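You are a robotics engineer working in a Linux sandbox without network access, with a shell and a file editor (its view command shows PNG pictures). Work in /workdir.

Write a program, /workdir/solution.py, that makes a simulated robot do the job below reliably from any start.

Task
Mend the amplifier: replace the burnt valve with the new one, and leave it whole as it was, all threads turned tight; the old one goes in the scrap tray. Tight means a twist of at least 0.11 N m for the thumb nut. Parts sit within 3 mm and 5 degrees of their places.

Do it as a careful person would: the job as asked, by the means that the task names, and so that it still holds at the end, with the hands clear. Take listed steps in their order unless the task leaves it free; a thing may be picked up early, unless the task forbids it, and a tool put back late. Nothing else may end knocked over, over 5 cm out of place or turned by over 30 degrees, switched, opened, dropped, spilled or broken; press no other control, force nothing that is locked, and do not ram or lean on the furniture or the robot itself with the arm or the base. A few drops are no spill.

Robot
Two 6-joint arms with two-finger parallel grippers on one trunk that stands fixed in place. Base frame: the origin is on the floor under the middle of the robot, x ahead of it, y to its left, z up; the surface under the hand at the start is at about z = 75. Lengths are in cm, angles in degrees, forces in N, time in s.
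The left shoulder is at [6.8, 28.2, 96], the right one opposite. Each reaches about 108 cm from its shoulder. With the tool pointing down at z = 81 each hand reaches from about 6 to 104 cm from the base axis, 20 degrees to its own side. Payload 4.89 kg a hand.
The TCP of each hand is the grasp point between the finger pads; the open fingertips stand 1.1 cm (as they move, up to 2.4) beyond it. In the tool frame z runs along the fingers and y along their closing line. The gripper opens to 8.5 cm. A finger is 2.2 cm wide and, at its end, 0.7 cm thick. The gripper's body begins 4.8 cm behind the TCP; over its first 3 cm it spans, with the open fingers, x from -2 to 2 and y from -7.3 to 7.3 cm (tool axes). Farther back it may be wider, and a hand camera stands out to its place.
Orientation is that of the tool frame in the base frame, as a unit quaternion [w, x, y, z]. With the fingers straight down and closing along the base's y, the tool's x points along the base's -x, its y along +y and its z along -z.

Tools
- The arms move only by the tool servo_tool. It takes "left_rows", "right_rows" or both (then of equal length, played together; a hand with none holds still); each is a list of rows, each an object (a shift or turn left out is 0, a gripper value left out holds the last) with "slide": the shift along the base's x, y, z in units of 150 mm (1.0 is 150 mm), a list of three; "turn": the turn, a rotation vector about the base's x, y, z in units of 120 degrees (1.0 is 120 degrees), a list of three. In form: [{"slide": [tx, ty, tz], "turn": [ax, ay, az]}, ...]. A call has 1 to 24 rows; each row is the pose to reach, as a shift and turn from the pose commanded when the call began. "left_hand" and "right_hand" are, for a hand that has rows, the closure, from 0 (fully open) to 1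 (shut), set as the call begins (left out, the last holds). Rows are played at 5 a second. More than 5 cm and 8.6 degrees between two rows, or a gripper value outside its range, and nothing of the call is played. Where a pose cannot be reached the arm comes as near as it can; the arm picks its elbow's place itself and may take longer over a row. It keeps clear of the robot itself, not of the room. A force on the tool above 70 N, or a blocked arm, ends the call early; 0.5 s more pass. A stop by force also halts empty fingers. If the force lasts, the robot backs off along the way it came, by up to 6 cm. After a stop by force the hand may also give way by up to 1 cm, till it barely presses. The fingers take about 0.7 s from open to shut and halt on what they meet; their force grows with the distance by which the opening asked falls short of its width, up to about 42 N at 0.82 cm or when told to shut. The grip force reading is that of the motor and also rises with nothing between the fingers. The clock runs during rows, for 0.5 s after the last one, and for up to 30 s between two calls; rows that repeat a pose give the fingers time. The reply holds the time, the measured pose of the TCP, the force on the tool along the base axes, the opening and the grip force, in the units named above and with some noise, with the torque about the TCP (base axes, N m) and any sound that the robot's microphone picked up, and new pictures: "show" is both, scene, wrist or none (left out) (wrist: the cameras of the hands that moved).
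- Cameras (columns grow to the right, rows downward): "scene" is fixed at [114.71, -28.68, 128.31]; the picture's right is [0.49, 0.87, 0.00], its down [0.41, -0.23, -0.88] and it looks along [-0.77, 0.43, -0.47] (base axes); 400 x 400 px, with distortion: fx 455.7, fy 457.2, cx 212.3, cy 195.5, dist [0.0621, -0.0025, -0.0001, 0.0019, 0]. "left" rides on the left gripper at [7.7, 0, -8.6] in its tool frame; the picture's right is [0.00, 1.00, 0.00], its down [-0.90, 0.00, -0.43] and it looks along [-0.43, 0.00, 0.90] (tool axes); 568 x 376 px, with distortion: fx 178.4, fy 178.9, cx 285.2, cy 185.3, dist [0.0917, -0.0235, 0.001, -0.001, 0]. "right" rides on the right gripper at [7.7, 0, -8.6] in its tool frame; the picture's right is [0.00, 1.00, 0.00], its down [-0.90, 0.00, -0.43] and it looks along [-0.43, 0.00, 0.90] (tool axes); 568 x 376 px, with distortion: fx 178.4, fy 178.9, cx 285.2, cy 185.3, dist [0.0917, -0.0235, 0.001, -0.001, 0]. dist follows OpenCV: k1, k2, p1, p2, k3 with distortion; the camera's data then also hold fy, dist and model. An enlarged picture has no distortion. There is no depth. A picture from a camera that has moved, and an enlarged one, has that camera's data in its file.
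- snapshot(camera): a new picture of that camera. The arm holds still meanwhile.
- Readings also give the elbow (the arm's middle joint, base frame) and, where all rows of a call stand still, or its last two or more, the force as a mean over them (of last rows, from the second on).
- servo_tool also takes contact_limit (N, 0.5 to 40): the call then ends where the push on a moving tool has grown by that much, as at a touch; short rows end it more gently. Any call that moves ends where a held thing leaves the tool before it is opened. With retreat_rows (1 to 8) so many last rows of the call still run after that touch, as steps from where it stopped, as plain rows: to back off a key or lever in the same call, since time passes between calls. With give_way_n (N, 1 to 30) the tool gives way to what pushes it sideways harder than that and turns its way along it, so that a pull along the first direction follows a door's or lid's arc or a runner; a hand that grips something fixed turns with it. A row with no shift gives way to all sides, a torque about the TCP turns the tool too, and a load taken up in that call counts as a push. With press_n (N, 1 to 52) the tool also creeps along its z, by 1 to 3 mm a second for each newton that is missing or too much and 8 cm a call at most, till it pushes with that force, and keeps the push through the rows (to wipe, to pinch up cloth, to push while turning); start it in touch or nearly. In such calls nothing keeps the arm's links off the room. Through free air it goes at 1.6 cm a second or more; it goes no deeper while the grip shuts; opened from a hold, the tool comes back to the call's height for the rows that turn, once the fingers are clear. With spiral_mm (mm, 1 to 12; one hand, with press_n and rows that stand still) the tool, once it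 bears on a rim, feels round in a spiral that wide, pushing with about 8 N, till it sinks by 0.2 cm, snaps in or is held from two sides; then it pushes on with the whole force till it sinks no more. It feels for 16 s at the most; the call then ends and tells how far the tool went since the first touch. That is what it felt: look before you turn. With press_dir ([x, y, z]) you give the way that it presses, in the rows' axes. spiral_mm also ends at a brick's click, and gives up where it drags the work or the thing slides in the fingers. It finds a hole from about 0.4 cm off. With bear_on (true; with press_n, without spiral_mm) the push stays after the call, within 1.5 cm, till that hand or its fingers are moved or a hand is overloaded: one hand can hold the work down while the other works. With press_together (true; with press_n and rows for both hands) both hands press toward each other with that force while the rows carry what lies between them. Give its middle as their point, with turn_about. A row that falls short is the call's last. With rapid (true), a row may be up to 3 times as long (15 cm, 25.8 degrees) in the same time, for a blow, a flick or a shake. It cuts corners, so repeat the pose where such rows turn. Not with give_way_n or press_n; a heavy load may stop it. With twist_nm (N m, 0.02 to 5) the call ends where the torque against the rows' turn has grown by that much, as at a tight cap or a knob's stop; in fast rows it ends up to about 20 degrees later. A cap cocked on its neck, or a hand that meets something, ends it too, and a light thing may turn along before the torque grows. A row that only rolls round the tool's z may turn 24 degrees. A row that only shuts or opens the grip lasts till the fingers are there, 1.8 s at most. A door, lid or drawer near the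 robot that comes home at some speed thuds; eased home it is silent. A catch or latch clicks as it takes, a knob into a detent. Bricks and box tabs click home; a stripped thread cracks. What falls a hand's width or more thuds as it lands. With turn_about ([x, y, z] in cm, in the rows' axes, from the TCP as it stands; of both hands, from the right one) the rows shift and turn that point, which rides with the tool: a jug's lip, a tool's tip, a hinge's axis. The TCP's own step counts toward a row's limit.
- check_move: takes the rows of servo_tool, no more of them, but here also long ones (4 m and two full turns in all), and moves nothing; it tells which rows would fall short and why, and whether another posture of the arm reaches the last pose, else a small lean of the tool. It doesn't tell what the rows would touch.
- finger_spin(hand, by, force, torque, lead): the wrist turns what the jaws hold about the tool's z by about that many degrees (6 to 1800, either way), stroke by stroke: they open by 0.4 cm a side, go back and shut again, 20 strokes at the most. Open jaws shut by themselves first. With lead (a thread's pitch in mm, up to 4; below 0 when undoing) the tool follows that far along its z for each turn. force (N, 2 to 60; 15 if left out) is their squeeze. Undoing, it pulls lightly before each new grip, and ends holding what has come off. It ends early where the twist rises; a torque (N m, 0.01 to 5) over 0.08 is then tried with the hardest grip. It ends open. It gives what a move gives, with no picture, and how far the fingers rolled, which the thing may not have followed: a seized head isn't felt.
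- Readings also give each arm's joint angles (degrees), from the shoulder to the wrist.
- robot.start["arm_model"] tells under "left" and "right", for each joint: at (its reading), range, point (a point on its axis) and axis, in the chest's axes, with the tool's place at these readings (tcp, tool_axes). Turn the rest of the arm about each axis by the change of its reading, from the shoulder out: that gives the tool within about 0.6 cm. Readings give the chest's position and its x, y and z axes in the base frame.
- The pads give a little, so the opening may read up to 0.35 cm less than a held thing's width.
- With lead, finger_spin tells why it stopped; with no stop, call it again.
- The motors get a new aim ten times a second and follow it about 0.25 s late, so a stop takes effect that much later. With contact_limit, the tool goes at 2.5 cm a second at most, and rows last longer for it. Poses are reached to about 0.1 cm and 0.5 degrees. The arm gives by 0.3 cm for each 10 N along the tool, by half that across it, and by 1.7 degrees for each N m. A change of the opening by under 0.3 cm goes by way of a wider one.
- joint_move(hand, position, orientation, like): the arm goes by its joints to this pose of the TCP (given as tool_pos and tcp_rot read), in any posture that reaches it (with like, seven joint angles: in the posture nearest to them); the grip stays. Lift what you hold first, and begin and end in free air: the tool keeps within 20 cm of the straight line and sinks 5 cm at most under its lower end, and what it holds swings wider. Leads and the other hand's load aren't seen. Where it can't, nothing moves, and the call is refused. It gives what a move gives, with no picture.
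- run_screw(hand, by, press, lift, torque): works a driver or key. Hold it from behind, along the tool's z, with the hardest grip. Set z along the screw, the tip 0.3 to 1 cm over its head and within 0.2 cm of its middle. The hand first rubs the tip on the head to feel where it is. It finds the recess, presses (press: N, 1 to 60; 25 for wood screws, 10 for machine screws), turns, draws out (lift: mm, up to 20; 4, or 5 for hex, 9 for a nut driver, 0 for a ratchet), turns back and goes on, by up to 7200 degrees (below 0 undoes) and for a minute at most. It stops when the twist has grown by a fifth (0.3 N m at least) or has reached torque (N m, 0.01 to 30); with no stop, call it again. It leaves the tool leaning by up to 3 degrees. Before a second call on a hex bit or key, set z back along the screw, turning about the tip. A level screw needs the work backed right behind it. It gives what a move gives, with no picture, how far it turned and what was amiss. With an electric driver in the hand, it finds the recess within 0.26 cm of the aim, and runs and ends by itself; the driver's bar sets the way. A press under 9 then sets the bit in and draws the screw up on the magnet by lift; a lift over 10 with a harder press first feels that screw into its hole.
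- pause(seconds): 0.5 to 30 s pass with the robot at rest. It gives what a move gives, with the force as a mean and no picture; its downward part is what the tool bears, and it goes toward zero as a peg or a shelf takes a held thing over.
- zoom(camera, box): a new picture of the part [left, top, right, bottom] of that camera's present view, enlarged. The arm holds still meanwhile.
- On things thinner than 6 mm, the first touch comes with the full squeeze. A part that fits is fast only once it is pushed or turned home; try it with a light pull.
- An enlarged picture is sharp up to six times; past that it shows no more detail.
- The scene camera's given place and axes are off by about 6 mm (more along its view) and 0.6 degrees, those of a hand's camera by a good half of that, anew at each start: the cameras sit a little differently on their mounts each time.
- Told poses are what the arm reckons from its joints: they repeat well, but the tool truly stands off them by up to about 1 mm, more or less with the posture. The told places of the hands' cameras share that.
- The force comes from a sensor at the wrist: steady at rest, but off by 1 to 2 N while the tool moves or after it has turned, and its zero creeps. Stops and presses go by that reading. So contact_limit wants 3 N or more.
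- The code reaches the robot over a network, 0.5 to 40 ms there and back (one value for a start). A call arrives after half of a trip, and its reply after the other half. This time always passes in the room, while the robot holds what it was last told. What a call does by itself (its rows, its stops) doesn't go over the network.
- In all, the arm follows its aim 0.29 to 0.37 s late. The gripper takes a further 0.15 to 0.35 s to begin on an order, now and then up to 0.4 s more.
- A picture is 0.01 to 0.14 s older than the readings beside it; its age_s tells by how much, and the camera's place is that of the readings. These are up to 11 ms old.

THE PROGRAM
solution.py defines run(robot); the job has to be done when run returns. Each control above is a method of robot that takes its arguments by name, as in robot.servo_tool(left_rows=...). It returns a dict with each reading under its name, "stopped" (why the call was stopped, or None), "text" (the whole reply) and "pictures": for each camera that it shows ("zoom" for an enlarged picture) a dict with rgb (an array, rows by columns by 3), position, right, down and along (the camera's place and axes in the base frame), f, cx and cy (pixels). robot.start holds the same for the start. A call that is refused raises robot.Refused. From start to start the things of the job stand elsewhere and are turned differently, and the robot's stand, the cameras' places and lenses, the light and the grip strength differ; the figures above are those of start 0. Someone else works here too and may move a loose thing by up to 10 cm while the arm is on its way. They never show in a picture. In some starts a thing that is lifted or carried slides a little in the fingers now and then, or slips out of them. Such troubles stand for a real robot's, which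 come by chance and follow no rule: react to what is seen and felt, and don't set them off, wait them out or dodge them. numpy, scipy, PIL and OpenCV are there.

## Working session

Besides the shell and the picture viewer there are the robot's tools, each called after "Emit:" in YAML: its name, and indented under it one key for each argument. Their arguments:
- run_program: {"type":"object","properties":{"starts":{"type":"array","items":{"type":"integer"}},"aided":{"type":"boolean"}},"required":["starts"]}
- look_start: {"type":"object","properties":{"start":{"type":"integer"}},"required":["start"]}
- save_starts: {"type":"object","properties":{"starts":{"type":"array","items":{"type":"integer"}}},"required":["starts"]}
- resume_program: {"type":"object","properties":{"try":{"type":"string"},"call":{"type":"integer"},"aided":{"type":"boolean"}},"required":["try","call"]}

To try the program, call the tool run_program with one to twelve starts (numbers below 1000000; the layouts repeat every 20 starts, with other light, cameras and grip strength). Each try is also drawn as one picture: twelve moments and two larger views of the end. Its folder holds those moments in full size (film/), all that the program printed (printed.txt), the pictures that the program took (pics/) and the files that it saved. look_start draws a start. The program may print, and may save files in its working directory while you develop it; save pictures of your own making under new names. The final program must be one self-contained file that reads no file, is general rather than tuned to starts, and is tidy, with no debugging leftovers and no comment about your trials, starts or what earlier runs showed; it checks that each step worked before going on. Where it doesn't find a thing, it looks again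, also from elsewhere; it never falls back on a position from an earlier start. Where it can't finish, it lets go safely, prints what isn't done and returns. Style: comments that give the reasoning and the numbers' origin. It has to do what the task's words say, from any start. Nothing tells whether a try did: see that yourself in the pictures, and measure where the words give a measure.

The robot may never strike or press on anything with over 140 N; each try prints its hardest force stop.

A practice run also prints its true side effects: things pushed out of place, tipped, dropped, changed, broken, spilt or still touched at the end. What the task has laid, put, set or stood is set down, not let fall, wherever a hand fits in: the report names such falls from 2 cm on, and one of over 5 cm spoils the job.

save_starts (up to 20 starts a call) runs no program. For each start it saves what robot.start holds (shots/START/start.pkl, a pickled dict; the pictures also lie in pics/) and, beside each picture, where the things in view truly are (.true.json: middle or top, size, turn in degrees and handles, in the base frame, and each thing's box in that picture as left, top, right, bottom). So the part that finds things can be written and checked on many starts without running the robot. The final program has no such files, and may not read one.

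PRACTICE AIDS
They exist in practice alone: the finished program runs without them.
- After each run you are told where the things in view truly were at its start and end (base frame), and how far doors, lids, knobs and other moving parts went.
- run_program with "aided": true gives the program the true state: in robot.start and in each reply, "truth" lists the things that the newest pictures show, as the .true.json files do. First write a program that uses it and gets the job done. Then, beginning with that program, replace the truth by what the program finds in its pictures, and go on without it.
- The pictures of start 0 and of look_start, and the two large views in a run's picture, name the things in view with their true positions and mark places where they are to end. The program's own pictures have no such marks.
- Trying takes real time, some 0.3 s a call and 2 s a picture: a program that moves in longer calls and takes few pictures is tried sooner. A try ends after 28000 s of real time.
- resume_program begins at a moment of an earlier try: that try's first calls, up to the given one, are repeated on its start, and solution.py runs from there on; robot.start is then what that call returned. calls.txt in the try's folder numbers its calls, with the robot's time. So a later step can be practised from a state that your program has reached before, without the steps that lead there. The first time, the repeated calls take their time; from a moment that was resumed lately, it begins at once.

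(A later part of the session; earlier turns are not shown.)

```bash
cd /workdir && cat src/g_job.py
```

```text
# ---------------------------------------------------------------- handling

ROOM = 1.4      # the jaws open this much wider than a part
SQUEEZE = 0.8   # and shut this much narrower, which gives about their full force
TOUCH = 5       # what a touch counts for in a risk; a near miss counts for up to 1
STEEPEST = 60   # the hand's largest lean, camera up: there its wrist just clears the bench
PITCH = 0.08    # of the studs: a nut rises by 0.5 cm in the six and a quarter turns that free it
TIGHT = 0.11    # N m, as the task asks
# Where guard or nut stands on a stud's end, it is tried at these shifts; they fit within about 0.12 cm.
FEEL_ROUND = [np.zeros(3), *ring(0.13, 6), *ring(0.27, 10)]


def slant_of(R):
    """The lean at which the hand holds a part upright that is turned by R in the tool frame."""
    return math.degrees(math.atan2(R[0, 2], -R[2, 2]))


def resting_lean(slant):
    """The lean at which such a part is set down: upright, or else as few quarter turns from it as can be."""
    return next(lean for lean in slant + np.array([0, -90, 90, -180, 180]) if -35 < lean < STEEPEST + 3)


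class Job(Workplace):
    def __init__(self, robot):
        super().__init__(robot)
        self.setbacks = 0        # in the present step
        self.bumps = []          # poses at which the hand met something unforeseen in that step

    def risk(self, hand, part, shut=False):
        """How much of the hand, and of the camera's line of sight, would touch something on its way down
        to this pose, or come within 1 cm of it. Downward 0.2 cm is room enough, since that way is felt."""
        skin = hand_skin(0 if shut else 2 * part.radius + ROOM)
        points = hand(np.concatenate([skin, np.linspace(self.arm.camera.t, Z, 12)]))
        # Near the end of the arm's reach that way is not upright.
        up = self.arm.within_reach(hand.at_height(self.clear_height())).t - hand.t
        way = np.concatenate([points + height * up / up[2] for height in (0, 0.8, 4, 8)])
        # What lies under a thing cannot be reached from above either.
        gaps = [thing.gap(np.maximum(way, (-np.inf, -np.inf, thing.pose.t[2]))) for thing in self.standing(but=part)]
        gaps = np.clip(np.min([*gaps, way[:, 2] - self.bench], axis=0), 0, 1).reshape(4, -1)
        risk = TOUCH * np.sum(gaps.min(0) < 0.05) + np.sum((1 - gaps[1:].min(0)) ** 2)
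        # The clutter's outline is rough, so it counts for less.
        risk += 0.1 * np.sum(np.maximum(0, 1 - self.clutter.query(points, distance_upper_bound=1)[0]) ** 2)
        return risk + 20 * sum(span(hand.t, bump.t) < 0.4 and angle(hand.R[:, 0], bump.R[:, 0]) < 10
                               for bump in self.bumps)

    def best(self, part, options, shut=False):
        """Each option is what speaks against it, a pose of the hand, and poses that are to follow.
        Gives the clearest that the arm reaches."""
        least, chosen = math.inf, None
        for cost, *hands in sorted(options, key=lambda option: option[0]):
            if cost >= least:
                break
            if all(map(self.arm.reaches, hands)):
                cost += sum(self.risk(hand, part, shut) for hand in hands)
                least, chosen = min((least, chosen), (cost, hands[0]), key=lambda pair: pair[0])
        if not chosen:
            raise Failure(f'the arm does not reach where the {part.name} needs it')
        return chosen

    def descend(self, goal):
        if self.arm.feel(goal):
            self.bumps.append(goal)
            raise Setback('the hand met something on its way down')

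    def usual(self, part, pose, hand):
        """The usual grip shuts from front to back, so that the fingers pass between the power valves.
        A nut that is to be screwed on needs most of the wrist's range for its first turn."""
        if part in self.nuts and not part.fitted:
            return self.arm.posture(hand)[1] > 140
        return angle(hand.R[:, 0], self.arm.sign * pose.R[:, 1]) < 7

    def grip(self, part, pose, R, slide=0.0):
        """The hand, turned by R, with its jaws round the part and their tips just over what it rests on."""
        height, beyond = part.hold
        hand = Pose(pose(height * Z) + slide * unit(level(R[:, 0])) - beyond * R[:, 2], R)
        tips = hand(hand_parts(2 * part.radius)[0, 0])[:, 2].min()
        return hand + max(0, part.middle(pose)[2] - part.depth(pose.R) + 0.2 - tips) * Z

    def grips(self, part):
        """The ways to take the part: the jaws shut across its axis, and the hand may lean or slide aside
        to keep clear. Each time that the part would have to be set down again speaks against a grip."""
        pose, point = part.pose, part.pose(part.hold[0] * Z)
        leans, slides = range(-30, 31, 15), (0, 0.5, -0.5, 2, -2, 4, -4, 8.8, -8.8)
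        if self.at_home(part):
            leans = slides = [0]
        if not part.round:
            # Where the arm cannot lean as far as the guard does, the pads hold it askew by its edges.
            rolls = [roll * np.sign(pose.R[2, 0]) for roll in (0, 8, 16) if roll <= pose.tilt]
            turns = [pose.R @ turn(roll * Y) @ hand_at(point, yaw).R for yaw in (-90, 90) for roll in rolls]
        else:
            yaws = heading(pose.R[:, 2]) + np.array([0, 180]) if fallen(pose) else pose.yaw + np.arange(0, 360, 15)
            turns = [hand_at(point, yaw, lean).R for yaw in yaws for lean in leans]
        for R in turns:
            slant = slant_of(R.T @ pose.R)
            stops = (abs(slant) > 6) + abs(slant - resting_lean(slant)) / 90 + 6 * abs(R[:, 1] @ pose.R[:, 2])
            for slide in slides:
                if part.gap(point + (slide + 0.5 * np.sign(slide)) * unit(level(R[:, 0]))[None]) == 0:
                    hand = self.grip(part, pose, R, slide)
                    # A wrist near the middle of its range breaks ties.
                    habit = 0.3 * (not self.usual(part, pose, hand)) + abs(self.arm.posture(hand)[1]) / 1000
                    approach = [hand - 5 * R[:, 2]] if abs(R[2, 1]) > 0.1 else []
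                    yield 2 * stops + math.sqrt(2 * abs(slide)) + habit, hand, *approach

    def draw_out(self, part):
        """Shut fingertips bear lightly on the part and draw it toward more room."""
        def room(way):
            points = np.concatenate([part.pose(part.points) + share * way + Z for share in (0.3, 0.6, 1)])
            gaps = [self.clutter.query(points)[0], *(thing.gap(points) for thing in self.standing(but=part))]
            return np.sqrt(np.clip(np.min(gaps, axis=0), 0, 6)).mean()
        way = max(ring(4.5, 16), key=room)
        tip = part.middle() + part.depth(part.pose.R) * Z
        hands = [hand_at(tip, yaw, lean) @ Pose(-fingertip(0) * Z) for yaw in range(0, 360, 15) for lean in (0, 15)]
        hand = self.best(part, [(hand.R[2, 2], hand, hand + way) for hand in hands], shut=True)
        self.travel(hand, 0)
        self.descend(hand + Z)
        self.arm.feel(hand - 0.5 * Z, pace=0.1)
        self.arm.wipe(way, 5)
        part.pose, part.lost = part.pose + way, True

    def make_room(self, part):
        """A taller loose part beside it is cleared away; failing that, the part itself has to move."""
        for other in self.standing(but=part):
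            if other.home and not other.fitted and other.height > part.height and other.gap(part.pose.t[None]) < 5:
                return self.persist(self.clear_away, other)
        self.draw_out(part)

    def reach_for(self, part):
        """Ends with the open jaws round the part. It is looked at from just above and again from
        there, since it may be moved while the hand is on its way."""
        arm, hand = self.arm, self.best(part, self.grips(part))
        if self.risk(hand, part) > TOUCH and not self.at_home(part):
            self.make_room(part)
            raise Setback(f'the jaws had no room round the {part.name}')
        grip = part.pose.inverse() @ hand
        up = unit(Z - hand.R[2, 1] * hand.R[:, 1])     # in the plane of the pads, so that they pass the part
        above = ((part.middle() - hand.t) @ up + part.depth(part.pose.R) + 3.6) * up
        self.bumps.append(hand)      # should anything fail, the next try takes another grip
        self.travel(hand + above, 2 * part.radius + ROOM)
        self.descend(hand + above)
        self.glance(part)
        arm.move(part.pose @ grip + above)
        self.descend(part.pose @ grip)
        self.glance(part, 1.4 if part.round else 0.5)     # from so near, one slot of the guard passes for the next
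        self.descend(part.pose @ grip)
        self.bumps.pop()

    def take(self, part):
        """Ends with the part in the fingers, a little over where it was."""
        arm = self.arm
        if part.lost:
            part.fitted = False
            self.find(part)
        self.reach_for(part)
        if part in self.nuts and self.at_home(part):
            self.unscrew(part)
        else:
            arm.jaws(2 * part.radius - SQUEEZE)
        if abs(arm.opening - 2 * part.radius) > 0.4:
            part.lost = True
            raise Setback(f'the jaws did not shut on the {part.name}')
        held = arm.pose.inverse() @ part.pose
        # The jaws have centred the part between them.
        arm.load, arm.held, part.fitted = part, held - held(part.hold[0] * Z)[1] * Y, False
        # The valve leaves its socket at 10 N, the other parts with less.
        if arm.feel(arm.aim + 1.5 * Z, force=20):
            self.release()
            part.lost = True
            raise Setback(f'the {part.name} is stuck')

    def check_hold(self):
        """Sees how the load sits in the fingers. The camera looks along the plane in which it can slide
        and so judges that plane poorly; a slide straight down is believed if it explains the picture."""
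        arm, part = self.arm, self.arm.load
        if abs(self.slant()) > 20:
            return     # the camera may look along it; besides, such a load is only set down by feel
        views = [arm.look(part.middle(arm.pose @ arm.held), part.extent + 1.5, past_load=False)]
        hand, was = arm.pose, arm.pose @ arm.held
        pose = search(views, part.shape, [was], lattice(1.2, 0.03, [hand.R[:, 2]]), 0.05)
        arm.held, simple = fit(views, part.shape, hand.inverse() @ pose, (HELD / 10, 0.05, 0.3, HELD, HELD, HELD), hand)
        if simple < 0.6:
            pose = search(views, part.shape, turned(part, was, [hand.R[:, 1]], 20),
                          lattice(1.2, 0.06, hand.R.T[[0, 2]]), 0.06)
            held, agreement = fit(views, part.shape, hand.inverse() @ pose, (0.2, 0.05, 0.2, HELD, 2, HELD), hand)
            if agreement > simple + 0.1:
                arm.held = held

    def slant(self):
        return slant_of(self.arm.held.R)

    def fetch(self, part):
        """Ends with the part held upright and by its middle. One that has fallen over is stood up on the
        bench first, a quarter turn at a time."""
        for _ in range(5):
            if not self.arm.load:
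                self.take(part)
            self.check_hold()
            if self.arm.held.tilt > 174 and abs(self.arm.held(part.hold[0] * Z)[0]) < 1:
                return
            self.park(part)
        raise Setback(f'the {part.name} would not stand up')

    def set_down(self, hand):
        """Lowers the load until it bears on what is under it, which should be about here, and lets go."""
        arm = self.arm
        arm.move(hand.at_height(arm.aim.t[2]))
        if arm.feel(hand + 0.9 * Z) or not arm.feel(hand - 1.2 * Z, pace=0.1):
            self.bumps.append(hand)
            raise Setback(f'the {arm.load.name} did not come down where it should')
        self.release()
        self.rise()

    def release(self):
        part = self.arm.let_go()
        self.arm.jaws(2 * part.radius + ROOM)

    def lowered(self, spots, merits, lean):
        """The hand's best pose with its load resting on one of the spots. A hand that leans far keeps its
        wrist on the robot's side, where the bench ends. A part that is laid needs room for the grip that
        will stand it up, with the camera down at its top end."""
        arm, part, options = self.arm, self.arm.load, []
        if part.round:
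            yaws = range(135, 226, 15) if lean > 35 else range(0, 360, 15)
            turns = [hand_at(Z, yaw, lean).R @ arm.held.R for yaw in yaws]
        else:
            turns = [self.amplifier.pose.R]
        for pose in map(part.resting, turns):
            hands = [pose @ arm.held.inverse()]
            if fallen(pose) and part is not self.burnt:
                hands.append(self.grip(part, pose, hand_at(Z, heading(pose.R[:, 2]) + 180, STEEPEST - 90).R))
            swing = angle(hands[0].R[:, 0], arm.aim.R[:, 0])
            options += [(swing / 200 - merit, *(hand + spot for hand in hands)) for spot, merit in zip(spots, merits)]
        return self.best(part, options)

    def park(self, part):
        """Sets the load down on the bench where there is most room, upright if the grip allows it."""
        arm, spots = self.arm, self.work_area(1.5)
        outline = np.linspace(-1, 1, 7)[:, None] * self.amplifier.pose.R[:, 1] * (part.half_length - part.radius)
        points = (spots[:, None] + outline).reshape(-1, 3)
        # The fifth nearest point of the clutter, since a stain on the mat may have left a few.
        gaps = [self.clutter.query(points, [5])[0][:, 0], self.inside(points)]
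        gaps += [thing.gap(points) for thing in self.standing()]
        gaps += [np.linalg.norm(points - level(bump.t, self.bench), axis=1) for bump in self.bumps]
        room = np.min(gaps, axis=0).reshape(len(spots), -1).min(1) - part.radius
        # Best is a place near the part's home and well within reach. The way past the amplifier is
        # to stay free, and only a nut may go to the narrow side.
        spare = np.array([arm.posture(hand_at(spot))[0] for spot in spots])
        aside = arm.sign * (spots - self.amplifier.pose.t)[:, 1]
        in_the_way = (abs(aside) if part in self.nuts else aside) < 15
        far = np.linalg.norm(spots - self.amplifier.pose(level(part.home.t)), axis=1)
        merits = np.minimum(room, 6) + np.minimum(spare, 10) / 3 - 3 * in_the_way - 0.08 * far
        hand = self.lowered(spots[room > 1], merits[room > 1], resting_lean(self.slant()))
        self.carry(hand)
        self.set_down(hand)
        part.pose = hand @ arm.held

    def clear_away(self, part):
        self.fetch(part)
        self.park(part)

    def discard(self, part):
        """Lays the valve in the tray: leaning far over, its foot is set down and the rest follows.
        Should it slip and fall in, it is laid there anew, unless the fingers cannot get at it."""
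        if self.setbacks > 2 and not self.arm.load and self.in_tray(part):
            return
        self.look_again(self.tray)
        arm, tray = self.arm, self.tray
        if not arm.load:
            self.take(part)
        self.check_hold()
        hand = self.lowered([tray.pose(0.4 * Z)], [0], min((self.slant() - 45) % 180 - 45, STEEPEST - 3))
        self.carry(hand)
        arm.move(hand.at_height(max(arm.aim.t[2], hand.t[2] + 4)))
        was = tray.pose.t
        self.glance(tray)
        self.set_down(hand + (tray.pose.t - was))
        part.lost = True
        if not self.in_tray(part):
            raise Setback(f'the {part.name} is not in the tray')

    def in_tray(self, part):
        if part.lost:
            self.find(part)
        return np.all(abs(self.tray.pose.inverse()(part.middle())) < (5.2, 3.95, 3.5))

    # ---- putting together

    def hand_home(self, part):
        """The hand's pose with the part at its home, turned as it was; before it is taken, in the usual grip."""
        arm, home = self.arm, self.amplifier.pose @ part.home
        held = arm.held if arm.load else hand_at(sum(part.hold) * Z, -90 * arm.sign).inverse()
        hands = [home @ Pose(R=turn(yaw * Z)) @ held.inverse() for yaw in range(0, 360, 15 if part.round else 360)]
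        return self.best(part, [(10 * (not self.usual(part, home, hand)), hand) for hand in hands])

    def line_up(self, part):
        """A fresh look at where the part has to go: a nut's stud, or the two posts."""
        amplifier, hand = self.amplifier, self.hand_home(part)
        if part in self.nuts:
            self.place_amplifier(amplifier.pose + self.sight(STUD, level(part.home.t, 13.5), hand, 2 * X))
        else:
            aside = 6, 6 * np.sign(hand.R[:, 1] @ (hand.t - self.arm.shoulder)), 0
            left, right = (self.sight(POST, way * STUD_AT + 12.5 * Z, hand, aside) for way in (1, -1))
            swing = math.degrees((right - left) @ amplifier.pose.R[:, 0] / (2 * STUD_AT[1]))
            self.place_amplifier(amplifier.pose.nudged(np.r_[(left + right) / 2, swing * Z]))

    def pick_off(self, part):
        """A part that lies on the amplifier may hide the place where it has to go."""
        if part.lost:
            self.find(part)
        if self.amplifier.top(part.pose(part.points)).any():
            self.fetch(part)

    def seat(self, part, rim, shifts, has_taken):
        """Brings the part to its home and lowers it. If it is off, it stops on a rim that much higher."""
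        arm = self.arm
        self.pick_off(part)
        self.line_up(part)
        self.fetch(part)
        home = self.hand_home(part) @ arm.held
        self.carry(home @ arm.held.inverse())
        self.check_hold()
        hand, arm.heard = home @ arm.held.inverse(), ''
        for shift in shifts:
            over = hand + shift + (rim + 0.4) * Z
            arm.move(over.at_height(max(arm.aim.t[2], over.t[2])))
            if arm.feel(over) and arm.pose.t[2] > over.t[2] + 0.6:
                break
            arm.move(over.at_height(arm.aim.t[2]), within=0.04)
            arm.feel(hand + shift - 0.6 * Z, pace=0.1)
            if has_taken(arm.pose.t[2] - hand.t[2]):
                return self.release()
            arm.feel(arm.aim.at_height(over.t[2]), force=15)
        self.amplifier.lost = True
        raise Setback(f'the {part.name} did not go home')

    def confirm(self, part):
        """Checks that the part sits at its home as closely as the task asks. It was felt to go there,
        so a fainter sight of it will do."""
        home = self.amplifier.pose @ part.home
        self.rise()
        part.lost = True
        if not self.inspect(part, home, doubt=0.7):
            raise Setback(f'the {part.name} is not seen at its place')
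        if np.linalg.norm(part.pose.t - home.t) > 0.3 or part.pose.tilt > 5:
            raise Setback(f'the {part.name} does not sit right')
        part.fitted = True

    def plug_in(self, part, rim, force):
        """Valve and can are fast once they are heard to snap in. A straight push comes first, since feeling
        round leans a part that has already entered. The arm gives by 0.03 cm for each newton."""
        arm = self.arm

        def snaps(high):
            if 'snap' not in arm.heard:
                arm.feel(arm.aim - (high + 0.04 * force) * Z, force=force, pace=0.1)
            if 'snap' not in arm.heard:
                arm.press(force)
            return 'snap' in arm.heard
        self.seat(part, rim, FEEL_ROUND[:1], snaps)
        self.confirm(part)

    def put_valve_in(self):
        """The socket stands 0.5 over the seated valve's foot, and the valve snaps in at 12 N."""
        self.plug_in(self.valve, 0.5, 18)

    def put_can_on(self):
        """The socket's skirt stands 0.8 over the seated can's foot, and the can snaps on at 4 N."""
        self.plug_in(self.can, 0.8, 8)

    def put_guard_on(self):
        """The studs' ends stand 1.2 over its plate; it is on when it has sunk by half of that."""
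        self.pick_off(self.guard)
        if 'pop' in self.arm.heard:     # a knock has loosened the can
            if self.arm.load:
                self.park(self.guard)
            self.persist(self.put_can_on)
        self.seat(self.guard, 1.2, FEEL_ROUND, lambda high: high < 0.6)
        self.confirm(self.guard)

    # ---- threads; a call of finger_spin lasts for a good two turns

    def unscrew(self, nut):
        """Three calls do it unless the pads slip. The hand rises by the lead even then, so it is
        set back each time to a height that suits the nut anywhere on its thread."""
        arm, start = self.arm, self.arm.aim
        for _ in range(8):
            arm.spin(by=-1800, force=60, lead=-10 * PITCH)
            if 'come off' in arm.stopped:
                nut.pose += (arm.pose.t[2] - start.t[2]) * Z
                return
            arm.move(Pose(start.t + 3 * PITCH * Z, arm.aim.R), within=0.06)
        nut.lost = True
        raise Setback(f'the {nut.name} does not come off')

    def start_thread(self, high):
        """Turns the nut on about its own axis; it has taken if it then withstands a light pull. Its foot
        stands 0.45 high where it has slipped over the stud's end, and 0.8 where it has not."""
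        arm = self.arm
        if high > 0.9:
            return False
        axis = ((arm.pose @ arm.held).t - arm.pose.t).tolist()
        arm.roll(-300, sink=0.05 + PITCH, turn_about=axis)
        if arm.feel(arm.aim + 0.6 * Z, pace=0.1):
            return True
        arm.roll(300, turn_about=axis)
        return False

    def tighten(self, nut):
        """Runs the nut down and pulls it up with the hardest grip. Gives the twist that it has borne."""
        arm = self.arm
        hand = hand_at(self.amplifier.pose(nut.home.t) + sum(nut.hold) * Z)
        hand = hand_at(hand.t, -arm.posture(hand)[1])
        for _ in range(5):
            arm.move(hand + 3 * PITCH * Z, within=0.06)
            arm.spin(by=1800, force=15, torque=1.5 * TIGHT, lead=10 * PITCH)
            if arm.stopped:
                break
        arm.move(hand, within=0.06)
        zero, twists = arm.twist, [0]
        arm.jaws(0)
        # The torque reads well only at rest, hence the small steps. The pads ride over the nut's
        # twelve faces and bite once on each, with 0.2 to 0.35 N m; the steps cover two faces.
        while max(twists) < 2 * TIGHT and len(twists) < 25:
            arm.roll(-2.5)
            twists.append(arm.twist - zero)
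        arm.jaws(2 * nut.radius + ROOM)
        # The zero creeps as the wrist turns.
        return max(twists) - max(0, arm.twist - zero)

    def screw_on(self, nut):
        self.seat(nut, 0.85, FEEL_ROUND, self.start_thread)
        twist = self.tighten(nut)
        if twist < 1.2 * TIGHT:     # with room for the reading's noise of 0.01
            raise Setback(f'the {nut.name} does not come tight')
        self.confirm(nut)
        print(f'The {nut.name} has borne a twist of {twist:.2f} N m.')

    # ---- the whole

    def withdraw(self):
        """After a setback: straight up, with the load if it comes along freely."""
        arm = self.arm
        if arm.load and arm.feel(arm.aim + Z, force=15):
            arm.let_go().lost = True
        if not arm.load:
            arm.jaws(min(arm.opening + 1, 8.5))
        self.rise()

    def persist(self, step, *arguments):
        self.bumps = []
        for self.setbacks in range(10):
            try:
                if self.setbacks:
                    self.withdraw()
                if self.amplifier.lost:
                    self.look_again(self.amplifier)
                return step(*arguments)
            except Setback as setback:
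                print(f'{setback}; trying again')
        raise Failure('too many setbacks')

    def give_up(self):
        """Puts down what is held, on a free place or else on whatever is under it, and clears the hand."""
        arm = self.arm
        try:
            self.withdraw()
            if arm.load:
                self.park(arm.load)
        except (Setback, Failure):
            if arm.load:
                arm.feel(arm.aim.at_height(self.bench))
                self.release()
        self.retire(arm)

    def steps(self):
        return [('find the things', self.take_stock),
                *((f'take off the {part.name}', self.clear_away, part) for part in (*self.nuts, self.guard, self.can)),
                ('lay the burnt valve in the tray', self.discard, self.burnt),
                ('plug in the new valve', self.put_valve_in),
                ('put the can back', self.put_can_on),
                ('put the guard back', self.put_guard_on),
                *((f'screw the {nut.name} tight', self.screw_on, nut) for nut in self.nuts),
                ('take the hand away', lambda: self.retire(self.arm))]


def run(robot):
    job = Job(robot)
    steps = job.steps()
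    try:
        while steps:
            job.persist(*steps[0][1:])
            steps.pop(0)
        print('The amplifier is mended.')
    except (Failure, robot.Refused) as failure:
        print(f'Stopped: {failure}. Not done: {"; ".join(step[0] for step in steps)}.')
        with contextlib.suppress(Setback, robot.Refused):
            job.give_up()
```

```bash
cd /workdir && cat src/a_geom.py src/b_shapes.py src/c_things.py src/e_arm.py
```

```text
"""Mends the amplifier: thumb nuts, guard and screening can come off, the burnt valve is laid in the scrap
tray, the new one is plugged in, and everything goes back on.

One arm does it all and sees with its hand camera. Each thing is found by laying the edges of a model of it
on those of enlarged pictures. It is looked at again just before it is gripped, since it may have been moved,
and again in the fingers, since it may have slid. Every move near a thing ends at a light touch. A step that
goes wrong raises a Setback and is begun anew from what is then seen.

Lengths are in cm, angles in degrees and forces in N, in the base frame unless said otherwise.
"""
import contextlib
import itertools
import math

import cv2
import numpy as np
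from scipy.ndimage import maximum_filter
from scipy.optimize import least_squares
from scipy.spatial import cKDTree
from scipy.spatial.transform import Rotation


# ---------------------------------------------------------------- geometry

X, Y, Z = np.eye(3)


def unit(v):
    return v / np.maximum(np.linalg.norm(v, axis=-1, keepdims=True), 1e-9)


def wrap(degrees):
    return (degrees + 180) % 360 - 180


def turn(degrees):
    """Rotation matrix of a rotation vector in degrees."""
    return Rotation.from_rotvec(np.array(degrees, float), degrees=True).as_matrix()


def angle(a, b):
    return math.degrees(math.acos(np.clip(unit(a) @ unit(b), -1, 1)))


def heading(v):
    return math.degrees(math.atan2(v[1], v[0]))


def level(v, z=0.0):
    return np.array([v[0], v[1], z])


def ring(radius, count):
    return [turn(360 * k / count * Z) @ (radius * X) for k in range(count)]


def span(a, b):
    """Horizontal distance."""
    return math.hypot(a[0] - b[0], a[1] - b[1])


class Pose:
    def __init__(self, t=(0, 0, 0), R=np.eye(3)):
        self.t, self.R = np.array(t, float), R

    def __call__(self, points):
        return np.asarray(points, float) @ self.R.T + self.t

    def __matmul__(self, other):
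        return Pose(self(other.t), self.R @ other.R)

    def __add__(self, shift):
        return Pose(self.t + shift, self.R)

    def __sub__(self, shift):
        return Pose(self.t - shift, self.R)

    def at_height(self, z):
        return Pose(level(self.t, z), self.R)

    def inverse(self):
        return Pose(-self.R.T @ self.t, self.R.T)

    def nudged(self, q):
        """Shifted by q[:3] and turned about its own origin by q[3:], in the outer axes."""
        return Pose(self.t + q[:3], turn(q[3:]) @ self.R)

    def way_to(self, other):
        return np.r_[other.t - self.t, Rotation.from_matrix(other.R @ self.R.T).as_rotvec(degrees=True)]

    @property
    def yaw(self):
        return heading(self.R[:, 0])

    @property
    def tilt(self):
        return angle(self.R[:, 2], Z)


def fallen(pose):
    """Neither upright nor on its head."""
    return 10 < pose.tilt < 170


# ---------------------------------------------------------------- shapes

class Shape:
    """Points on the edges of a faceted body: place, direction, the normals of the two faces
    that meet there, and whether the edge shows even when both faces do (a crease)."""

    def __init__(self, *pieces):
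        rows = np.vstack(pieces)
        self.place, self.run, self.face_a, self.face_b = np.split(rows[:, :12], 4, axis=1)
        self.crease = rows[:, 12] > 0

    def contour(self, eye):
        """The points that show as edges from eye, and the normals of their planes of sight."""
        sight = eye - self.place
        a, b = (sight * self.face_a).sum(1) > 0, (sight * self.face_b).sum(1) > 0
        shows = (a != b) | (self.crease & a & b)
        normal = unit(np.cross(self.run[shows], sight[shows]))
        return self.place[shows], normal


def edge(start, end, face_a, face_b, gap, crease=False):
    start, end = np.array(start, float), np.array(end, float)
    n = max(1, round(np.linalg.norm(end - start) / gap))
    places = start + np.outer((np.arange(n) + 0.5) / n, end - start)
    return np.c_[places, np.tile(np.r_[unit(end - start), face_a, face_b, crease], (n, 1))]


def rim(half_x, half_y, z, face, gap, at=(0, 0), hollow=False):
    """The four edges round a level rectangular face, or round a hole in it."""
    centre, rows = np.r_[at, z], []
    for out, along in ((half_x * X, half_y * Y), (half_y * Y, half_x * X)):
        for side in (out, -out):
            wall = unit(-side if hollow else side)
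            rows.append(edge(centre + side - along, centre + side + along, face, wall, gap, crease=hollow))
    return np.vstack(rows)


def lathe(profile, creases=(), gap=0.2, facets=40):
    """A turned body. The profile lists (radius, height) with the material on its left."""
    profile = np.array(profile, float)
    slope = unit(np.diff(profile, axis=0))
    normal = np.c_[slope[:, 1], -slope[:, 0]]
    half = math.pi / facets

    def place(rz, a):
        return np.array([rz[0] * math.cos(a), rz[0] * math.sin(a), rz[1]])

    rows = []
    for k, a in enumerate(np.arange(facets) * 2 * half):
        for i in range(1, len(profile) - 1):
            if k % max(1, round(gap / (2 * half * profile[i, 0]))) == 0:
                rows.append(np.r_[place(profile[i], a), place((1, 0), a + math.pi / 2),
                                  place(normal[i - 1], a), place(normal[i], a), i in creases])
        for i in np.flatnonzero(abs(normal[:, 0]) > 0.3):
            rows.append(edge(place(profile[i], a), place(profile[i + 1], a),
                             place(normal[i], a - half), place(normal[i], a + half), gap))
    return np.vstack(rows)


def shifted(rows, by):
    return rows + np.r_[by, np.zeros(10)]


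def block(low, high, gap):
    (x0, y0, z0), (x1, y1, z1) = low, high
    at, half = ((x0 + x1) / 2, (y0 + y1) / 2), ((x1 - x0) / 2, (y1 - y0) / 2)
    uprights = [edge((x, y, z0), (x, y, z1), a * X, b * Y, gap)
                for x, a in ((x0, -1), (x1, 1)) for y, b in ((y0, -1), (y1, 1))]
    return np.vstack([rim(*half, z0, -Z, gap, at), rim(*half, z1, Z, gap, at), *uprights])


# ---------------------------------------------------------------- the things of the job
# Sizes were measured by fitting these shapes to enlarged pictures. Each thing's origin is the
# middle of its foot. The amplifier's lies on the bench under the socket, x to the back.

STUD_AT = 8.5 * Y
HOLE = lathe([(0.6, 1.5), (0.32, 1.5), (0.32, 1.2)], creases=[1], gap=0.12)
PLATE = np.vstack([rim(2.2, 10, 1.5, Z, 0.35), shifted(HOLE, STUD_AT), shifted(HOLE, -STUD_AT),
                   *(edge((x, -10, 0), (x, 10, 0), np.sign(x) * X, -Z, 0.35) for x in (-2.2, 2.2)),
                   *(rim(1.4, 0.2, 1.5, Z, 0.6, (0, 1.2 * k), hollow=True) for k in range(-5, 6))])
KNOB = lathe([(0, 0), (1.07, 0), (1.07, 1.48), (0, 1.48)], creases=[2], gap=0.17)
GUARD = Shape(PLATE)
NUT = Shape(KNOB)
GUARD_AND_NUTS = Shape(PLATE, shifted(KNOB, 1.5 * Z + STUD_AT), shifted(KNOB, 1.5 * Z - STUD_AT))
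NUT_HOLE = Shape(lathe([(0.33, 0.2), (0.33, 0), (0.6, 0)], creases=[1], gap=0.05))
CAN = Shape(lathe([(0, 0), (1.44, 0), (1.44, 6.8), (1.3, 7.02), (0.51, 7.02), (0.51, 6.8)],
                  creases=[3, 4], gap=0.25))
CAN_HOLE = Shape(lathe([(0.8, 7.02), (0.51, 7.02), (0.51, 6.8)], creases=[1], gap=0.05))
GLASS = lathe([(0, 0.6), (0.85, 0.6), (1.04, 0.78), (1.04, 4.47), (0.92, 4.9), (0.62, 5.2), (0.2, 5.33),
               (0, 5.33)], creases=[3])
BURNT = Shape(GLASS)
# Clear glass also shows a mica disc and the pins. These face downward, since from above the head hides them.
VALVE = Shape(GLASS, lathe([(0, 1.75), (0.93, 1.75), (0.93, 1.8)]),
              *(edge(0.55 * out, 0.55 * out + 1.7 * Z, out - Z, out - Z, 0.2, crease=True) for out in ring(1, 12)))
STUD_END = [(0.25, 13.68), (0.16, 13.89), (0, 13.89)]
STUD = Shape(lathe([(0.25, 13.1), *STUD_END], gap=0.05))
POST = Shape(lathe([(0.5, 9), (0.5, 12.7), (0.25, 12.7), *STUD_END], creases=[1], gap=0.1))
TRAY = Shape(rim(5.5, 4.25, 2.8, Z, 0.4), rim(5.2, 3.95, 2.8, Z, 0.4, hollow=True), rim(5.4, 4.15, 0, -Z, 0.4))
# Chassis and transformers, then power valves, posts and socket, as (lowest corner, highest corner).
CHASSIS = [((-3.23, -9.97, 0.2), (9.26, 9.97, 4.15)), ((4.96, 1.37, 4.15), (8.71, 7.64, 8.3)),
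           ((4.96, -7.64, 4.15), (8.71, -1.37, 8.3))]
UPRIGHTS = [((-r, y - r, 4.15), (r, y + r, top)) for y, r, top in
            ((4.4, 1.2, 11.8), (-4.4, 1.2, 11.8), (8.5, 0.5, 13.9), (-8.5, 0.5, 13.9), (0, 1.2, 4.8))]
TRAY_BOXES = [((-5.5, -4.25, 0), (5.5, 4.25, 0.4)),
              *(((x, -4.25, 0), (x + 0.3, 4.25, 2.8)) for x in (-5.5, 5.2)),
              *(((-5.5, y, 0), (5.5, y + 0.3, 2.8)) for y in (-4.25, 3.95))]
AMPLIFIER = Shape(*(block(low, high, 0.4) for low, high in CHASSIS))

BENCH = 75.0   # as the task tells it; the guard's height then gives it exactly
# Tints as lowest hue, highest hue and least saturation. Guard, nuts and tray show hues of about
# 95, 37 and 7 degrees; the mat, at 25, is told from the last two by its saturation of under 0.5.
GREEN, YELLOW, RED = (65, 160, 0.2), (28, 65, 0.5), (-20, 17, 0.55)


class Thing:
    """size: half width, half length and height. sure: the agreement that proves it there.
    hold: the height of the point that is gripped, and how far that point lies beyond the TCP.
    home: where it belongs, in the amplifier's frame. mark: a hole that tells one end from the other."""

    def __init__(self, name, shape, size, sure, tint=None, hold=None, home=None, mark=None, boxes=None):
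        self.name, self.shape, self.sure, self.tint, self.hold, self.mark = name, shape, sure, tint, hold, mark
        self.radius, self.half_length, self.height = size
        self.boxes = np.array(boxes or [((-size[0], -size[1], 0), size)], float)
        ticks = [[np.linspace(low, high, math.ceil(high - low) + 1) for low, high in box.T] for box in self.boxes]
        self.points = np.array([point for box in ticks for point in itertools.product(*box)])
        self.extent = math.hypot(max(size[:2]), self.height / 2)
        self.swing = math.degrees(0.15 / self.extent)    # a turn that moves its ends by 0.15 cm
        self.round = self.radius == self.half_length
        self.home = home and Pose(home)
        self.pose = None
        self.fitted = False      # it sits at its home
        self.lost = False        # pose only tells where it was last

    def middle(self, pose=None):
        return (pose or self.pose)(self.height / 2 * Z)

    def upended(self, pose):
        return pose @ Pose(self.height * Z, turn(180 * Y))

    def gap(self, points):
        """Distance of the points from it."""
        inner = self.pose.inverse()(points)[:, None]
        outside = np.maximum(0, np.maximum(self.boxes[:, 0] - inner, inner - self.boxes[:, 1]))
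        return np.linalg.norm(outside, axis=2).min(1)

    def top(self, points):
        """Height of its upper face over the points, 0 beside it."""
        inner = self.pose.inverse()(points)[:, None, :2]
        over = ((inner >= self.boxes[:, 0, :2]) & (inner <= self.boxes[:, 1, :2])).all(2)
        return (over * (self.boxes[:, 1, 2] + self.pose.t[2])).max(1)

    def depth(self, R):
        """How far its lowest point lies under its middle when it is turned by R."""
        if self.round:
            return self.height / 2 * abs(R[2, 2]) + self.radius * math.hypot(R[2, 0], R[2, 1])
        return abs(R[2]) @ (self.radius, self.half_length, self.height / 2)

    def stances(self, tilts):
        """The ways in which it may rest with these tilts, near enough for a search."""
        if not self.round:
            # It looks the same from either end, and keeps the end that it had.
            yaws = np.arange(-90, 90, min(10, 50 / self.half_length))
            return [turn(((self.pose.yaw if self.pose else 0) + yaw) * Z) for yaw in yaws]
        return [turn(yaw * Z) @ turn(tilt * Y) for tilt in tilts for yaw in range(0, 360 if tilt else 1, 12)]

    def resting(self, R):
        """Its pose when, turned by R, it rests on a level surface with its middle over the origin."""
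        return Pose(self.depth(R) * Z - self.height / 2 * R[:, 2], R)


# ---------------------------------------------------------------- an arm

class Setback(Exception):
    """Something went wrong that another try may put right."""


def hand_at(place, yaw=0.0, lean=0.0):
    """A hand that points down. At yaw 0 its camera is on the robot's side; lean lifts the camera."""
    return Pose(place, turn(yaw * Z) @ turn(lean * Y) @ np.diag([-1.0, 1.0, -1.0]))


def fingertip(opening):
    """How far the fingertips stand beyond the TCP: from 1.1 when open to 2.4 when nearly shut."""
    return 2.4 - 1.3 * ((opening - 1) / 7.5) ** 2


def hand_parts(opening):
    """Pads, knuckles, links, body and camera, each as the corners of its far and its near face."""
    tip, pad = fingertip(opening), opening / 2

    def face(half_x, y0, y1, z, x=0.0):
        return [(x - half_x, y0, z), (x + half_x, y0, z), (x + half_x, y1, z), (x - half_x, y1, z)]

    finger = np.array([[face(1.1, pad, pad + 0.75, tip), face(1.1, pad, pad + 0.75, tip - 3.8)],
                       [face(0.9, pad + 0.5, pad + 1.2, tip - 2.2), face(1.6, pad, pad + 2.7, tip - 4.2)],
                       [face(1.9, pad, pad + 2.7, tip - 4.3), face(1.9, 1.0, 6.3 + opening / 8, -7.2)]])
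    body = [face(5.4, -4.5, 4.5, -8), face(5.4, -4.5, 4.5, -26)]
    camera = [face(3.3, -3, 3, -7.2, 7.0), face(3.3, -3, 3, -12, 7.0)]
    return np.concatenate([finger, finger * (1, -1, 1), [body, camera]])


def hand_skin(opening):
    """Points on the sides and far faces of those parts, hardly farther apart than a post is wide."""
    def between(a, b):
        return np.linspace(a, b, max(4, math.ceil(np.linalg.norm(b - a, axis=1).max() / 1.2) + 1))
    loops = [loop for far, near in hand_parts(opening) for loop in (*between(far, near), *between(far, far.mean(0)))]
    points = np.concatenate([between(loop, np.roll(loop, 1, axis=0)).reshape(-1, 3) for loop in loops])
    return points[np.unique(np.round(points / 0.5), axis=0, return_index=True)[1]]


class Arm:
    def __init__(self, robot, side):
        self.robot, self.side = robot, side
        self.sign = 1 if side == 'left' else -1
        self.shoulder = np.add(robot.start['chest position'], robot.start['arm_model'][side]['point'][0])
        self.lens = robot.start['pictures'][side]
        self.heard = ''
        self.read(robot.start)
        self.aim = self.pose     # the pose that was last commanded
        self.camera = self.pose.inverse() @ camera_pose(self.lens)
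        self.mount = None        # the true camera in the frame of the told one, once measured
        self.load = None         # the thing in the fingers
        self.held = None         # its pose in the tool frame

    def read(self, reply):
        w, x, y, z = reply[f'{self.side}_tcp_rot']
        self.pose = Pose(reply[f'{self.side}_tool_pos'], Rotation.from_quat([x, y, z, w]).as_matrix())
        self.opening, self.twist = reply[f'{self.side}_width'], reply[f'{self.side}_ft_torque'][2]
        self.stopped = reply['stopped'] or ''
        self.fell_short = 'out of reach' in reply['text']
        self.heard += reply['text'].partition('heard:')[2]

    def posture(self, pose):
        """The reach that the arm has to spare at this pose, and the angle of its last joint.
        By the arm's model the wrist lies 24.2 behind the TCP and 13.3 beside the arm's plane,
        on a link of 10 from the forearm's end, which reaches 81.7 from the shoulder."""
        along = pose.R[:, 2]
        wrist = pose.t - 24.2 * along - self.shoulder
        plane = heading(wrist) + self.sign * math.degrees(math.asin(13.3 / math.hypot(*wrist[:2])))
        normal = turn(plane * Z) @ Y
        link = unit(np.cross(along, normal))
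        spare = 81.7 - np.linalg.norm(wrist + self.sign * 13.3 * normal - 10 * link)
        return spare, math.degrees(math.atan2(-pose.R[:, 1] @ link, -pose.R[:, 0] @ link))

    def reaches(self, pose):
        spare, wrist = self.posture(pose)
        # With 61 to spare the forearm meets the upper arm; the last joint ends at 175.
        return 0.2 < spare < 57 and abs(wrist) < 168

    def within_reach(self, pose):
        """The pose drawn in toward the shoulder as far as need be, for a look from nearby."""
        while self.posture(pose)[0] < 0.5:
            pose = pose + 0.5 * unit(level(self.shoulder - pose.t))
        return pose

    def play(self, rows, opening=None, **options):
        """Rows are shifts and turns from the aim."""
        options[f'{self.side}_rows'] = [{'slide': (row[:3] / 15).tolist(), 'turn': (row[3:] / 120).tolist()}
                                        for row in rows]
        if opening is not None:
            options[f'{self.side}_hand'] = 1 - opening / 8.5
        self.read(self.robot.servo_tool(**options))
        strays = self.stopped or self.fell_short or 'turn_about' in options or 'press_n' in options
        self.aim = self.pose if strays else self.aim.nudged(rows[-1])
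        # The pads give by 0.35 at most, so a smaller opening means that the fingers are empty.
        if self.load and self.opening < 2 * self.load.radius - 0.5:
            thing = self.let_go()
            thing.lost = True
            raise Setback(f'the {thing.name} slipped out of the fingers')
        if self.stopped and 'asked' not in self.stopped and 'press_n' not in options:
            raise Setback(f'a move was stopped: {self.stopped}')

    def let_go(self):
        thing, self.load = self.load, None
        thing.pose = self.pose @ self.held
        return thing

    def jaws(self, opening):
        self.play([np.zeros(6)], opening)

    def move(self, goal, opening=None, within=0.2):
        """Through free air. The joints stick and may leave the hand 0.1 off; where that matters,
        what is missing is added. Easing makes the middle rows 1.5 times as long as the mean."""
        for _ in range(4):
            way = self.aim.way_to(goal)
            count = math.ceil(max(np.linalg.norm(way[:3]) / 2.5, np.linalg.norm(way[3:]) / 5.5, 1))
            calls = math.ceil(count / 22)
            for _ in range(calls):
                self.play(np.outer(eased(math.ceil(count / calls)), way / calls), opening)
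            if np.linalg.norm(self.pose.t - goal.t) < within:
                return
            self.aim = self.pose

    def roll(self, degrees, sink=0.0, pace=15.5, **options):
        """About the tool's own axis, counterclockwise seen from above; such rows may turn 24 degrees."""
        way = np.r_[-sink * Z, -degrees * self.aim.R[:, 2]]
        self.play(np.outer(eased(max(1, math.ceil(abs(degrees) / pace))), way), **options)

    def roll_for(self, goal):
        """The roll about the tool's axis that turns the hand as the goal has it. It goes the way round
        that does not take the last joint through its end stop."""
        _, _, z, w = Rotation.from_matrix(goal.R.T @ self.aim.R).as_quat()
        change = self.posture(goal)[1] - self.posture(self.pose)[1]
        return change + wrap(2 * math.degrees(math.atan2(z, w)) - change)

    def swing_to(self, goal, opening=None):
        roll = self.roll_for(goal)
        if abs(roll) > 40:
            self.roll(roll)
        self.move(goal, opening)

    def press(self, force):
        """Pushes along the tool; should it bear on a rim, it feels round for the hole."""
        self.play(np.zeros((2, 6)), press_n=force, spiral_mm=4)

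    def wipe(self, way, force):
        self.play(np.outer(eased(12), np.r_[way, 0, 0, 0]), press_n=force)

    def spin(self, **orders):
        self.read(self.robot.finger_spin(hand=self.side, **orders))
        self.aim = self.pose

    def feel(self, goal, force=4, pace=0.5):
        """Toward the goal until the push has grown by force. Tells whether it was stopped on the way."""
        start, way = self.aim, self.aim.way_to(goal)
        length = max(np.linalg.norm(way[:3]), 0.01)
        count = math.ceil(max(length / pace, np.linalg.norm(way[3:]) / 2))
        for left in range(count, 0, -24):
            self.play(np.outer(np.arange(1, min(left, 24) + 1) / count, way), contact_limit=force)
            if self.stopped:
                self.aim = start.nudged(way * np.clip((self.pose.t - start.t) @ way[:3] / length ** 2, 0, 1))
                return True
        return bool(np.linalg.norm(self.aim.t - goal.t) > 0.5)

    def look(self, point, radius, past_load=True):
        """An enlarged picture of what lies within radius of the point, with the hand masked out."""
        lens, (rows, columns) = self.lens, self.lens['rgb'].shape[:2]
        seen = (self.pose @ self.camera).inverse()(point)
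        depth = max(seen[2], 1.0)
        slope = seen[:2] / depth
        pixel = lens['f'] * slope * (1 + lens['dist'][0] * min(slope @ slope, 1)) + (lens['cx'], lens['cy'])
        size = np.array([columns, rows])
        half = size / 2 * np.clip(2 * lens['f'] * radius / depth / rows, 1 / 6, 1)
        pixel = np.clip(pixel, half, size - half)
        reply = self.robot.zoom(camera=self.side, box=np.r_[pixel - half, pixel + half].astype(int).tolist())
        view = View(reply['pictures']['zoom'], self.mount)
        self.pose = view.told @ self.camera.inverse()
        for part in hand_parts(self.opening)[:-2]:
            view.hide(self.pose(part.reshape(-1, 3)))
        if self.load and past_load:
            view.hide((self.pose @ self.held)(self.load.points))
        return view


def eased(count):
    """Shares of a way that begin and end slowly; the last is repeated twice so that the arm has settled."""
    share = np.minimum(np.arange(1, count + 3) / count, 1)
    return share * share * (3 - 2 * share)
```

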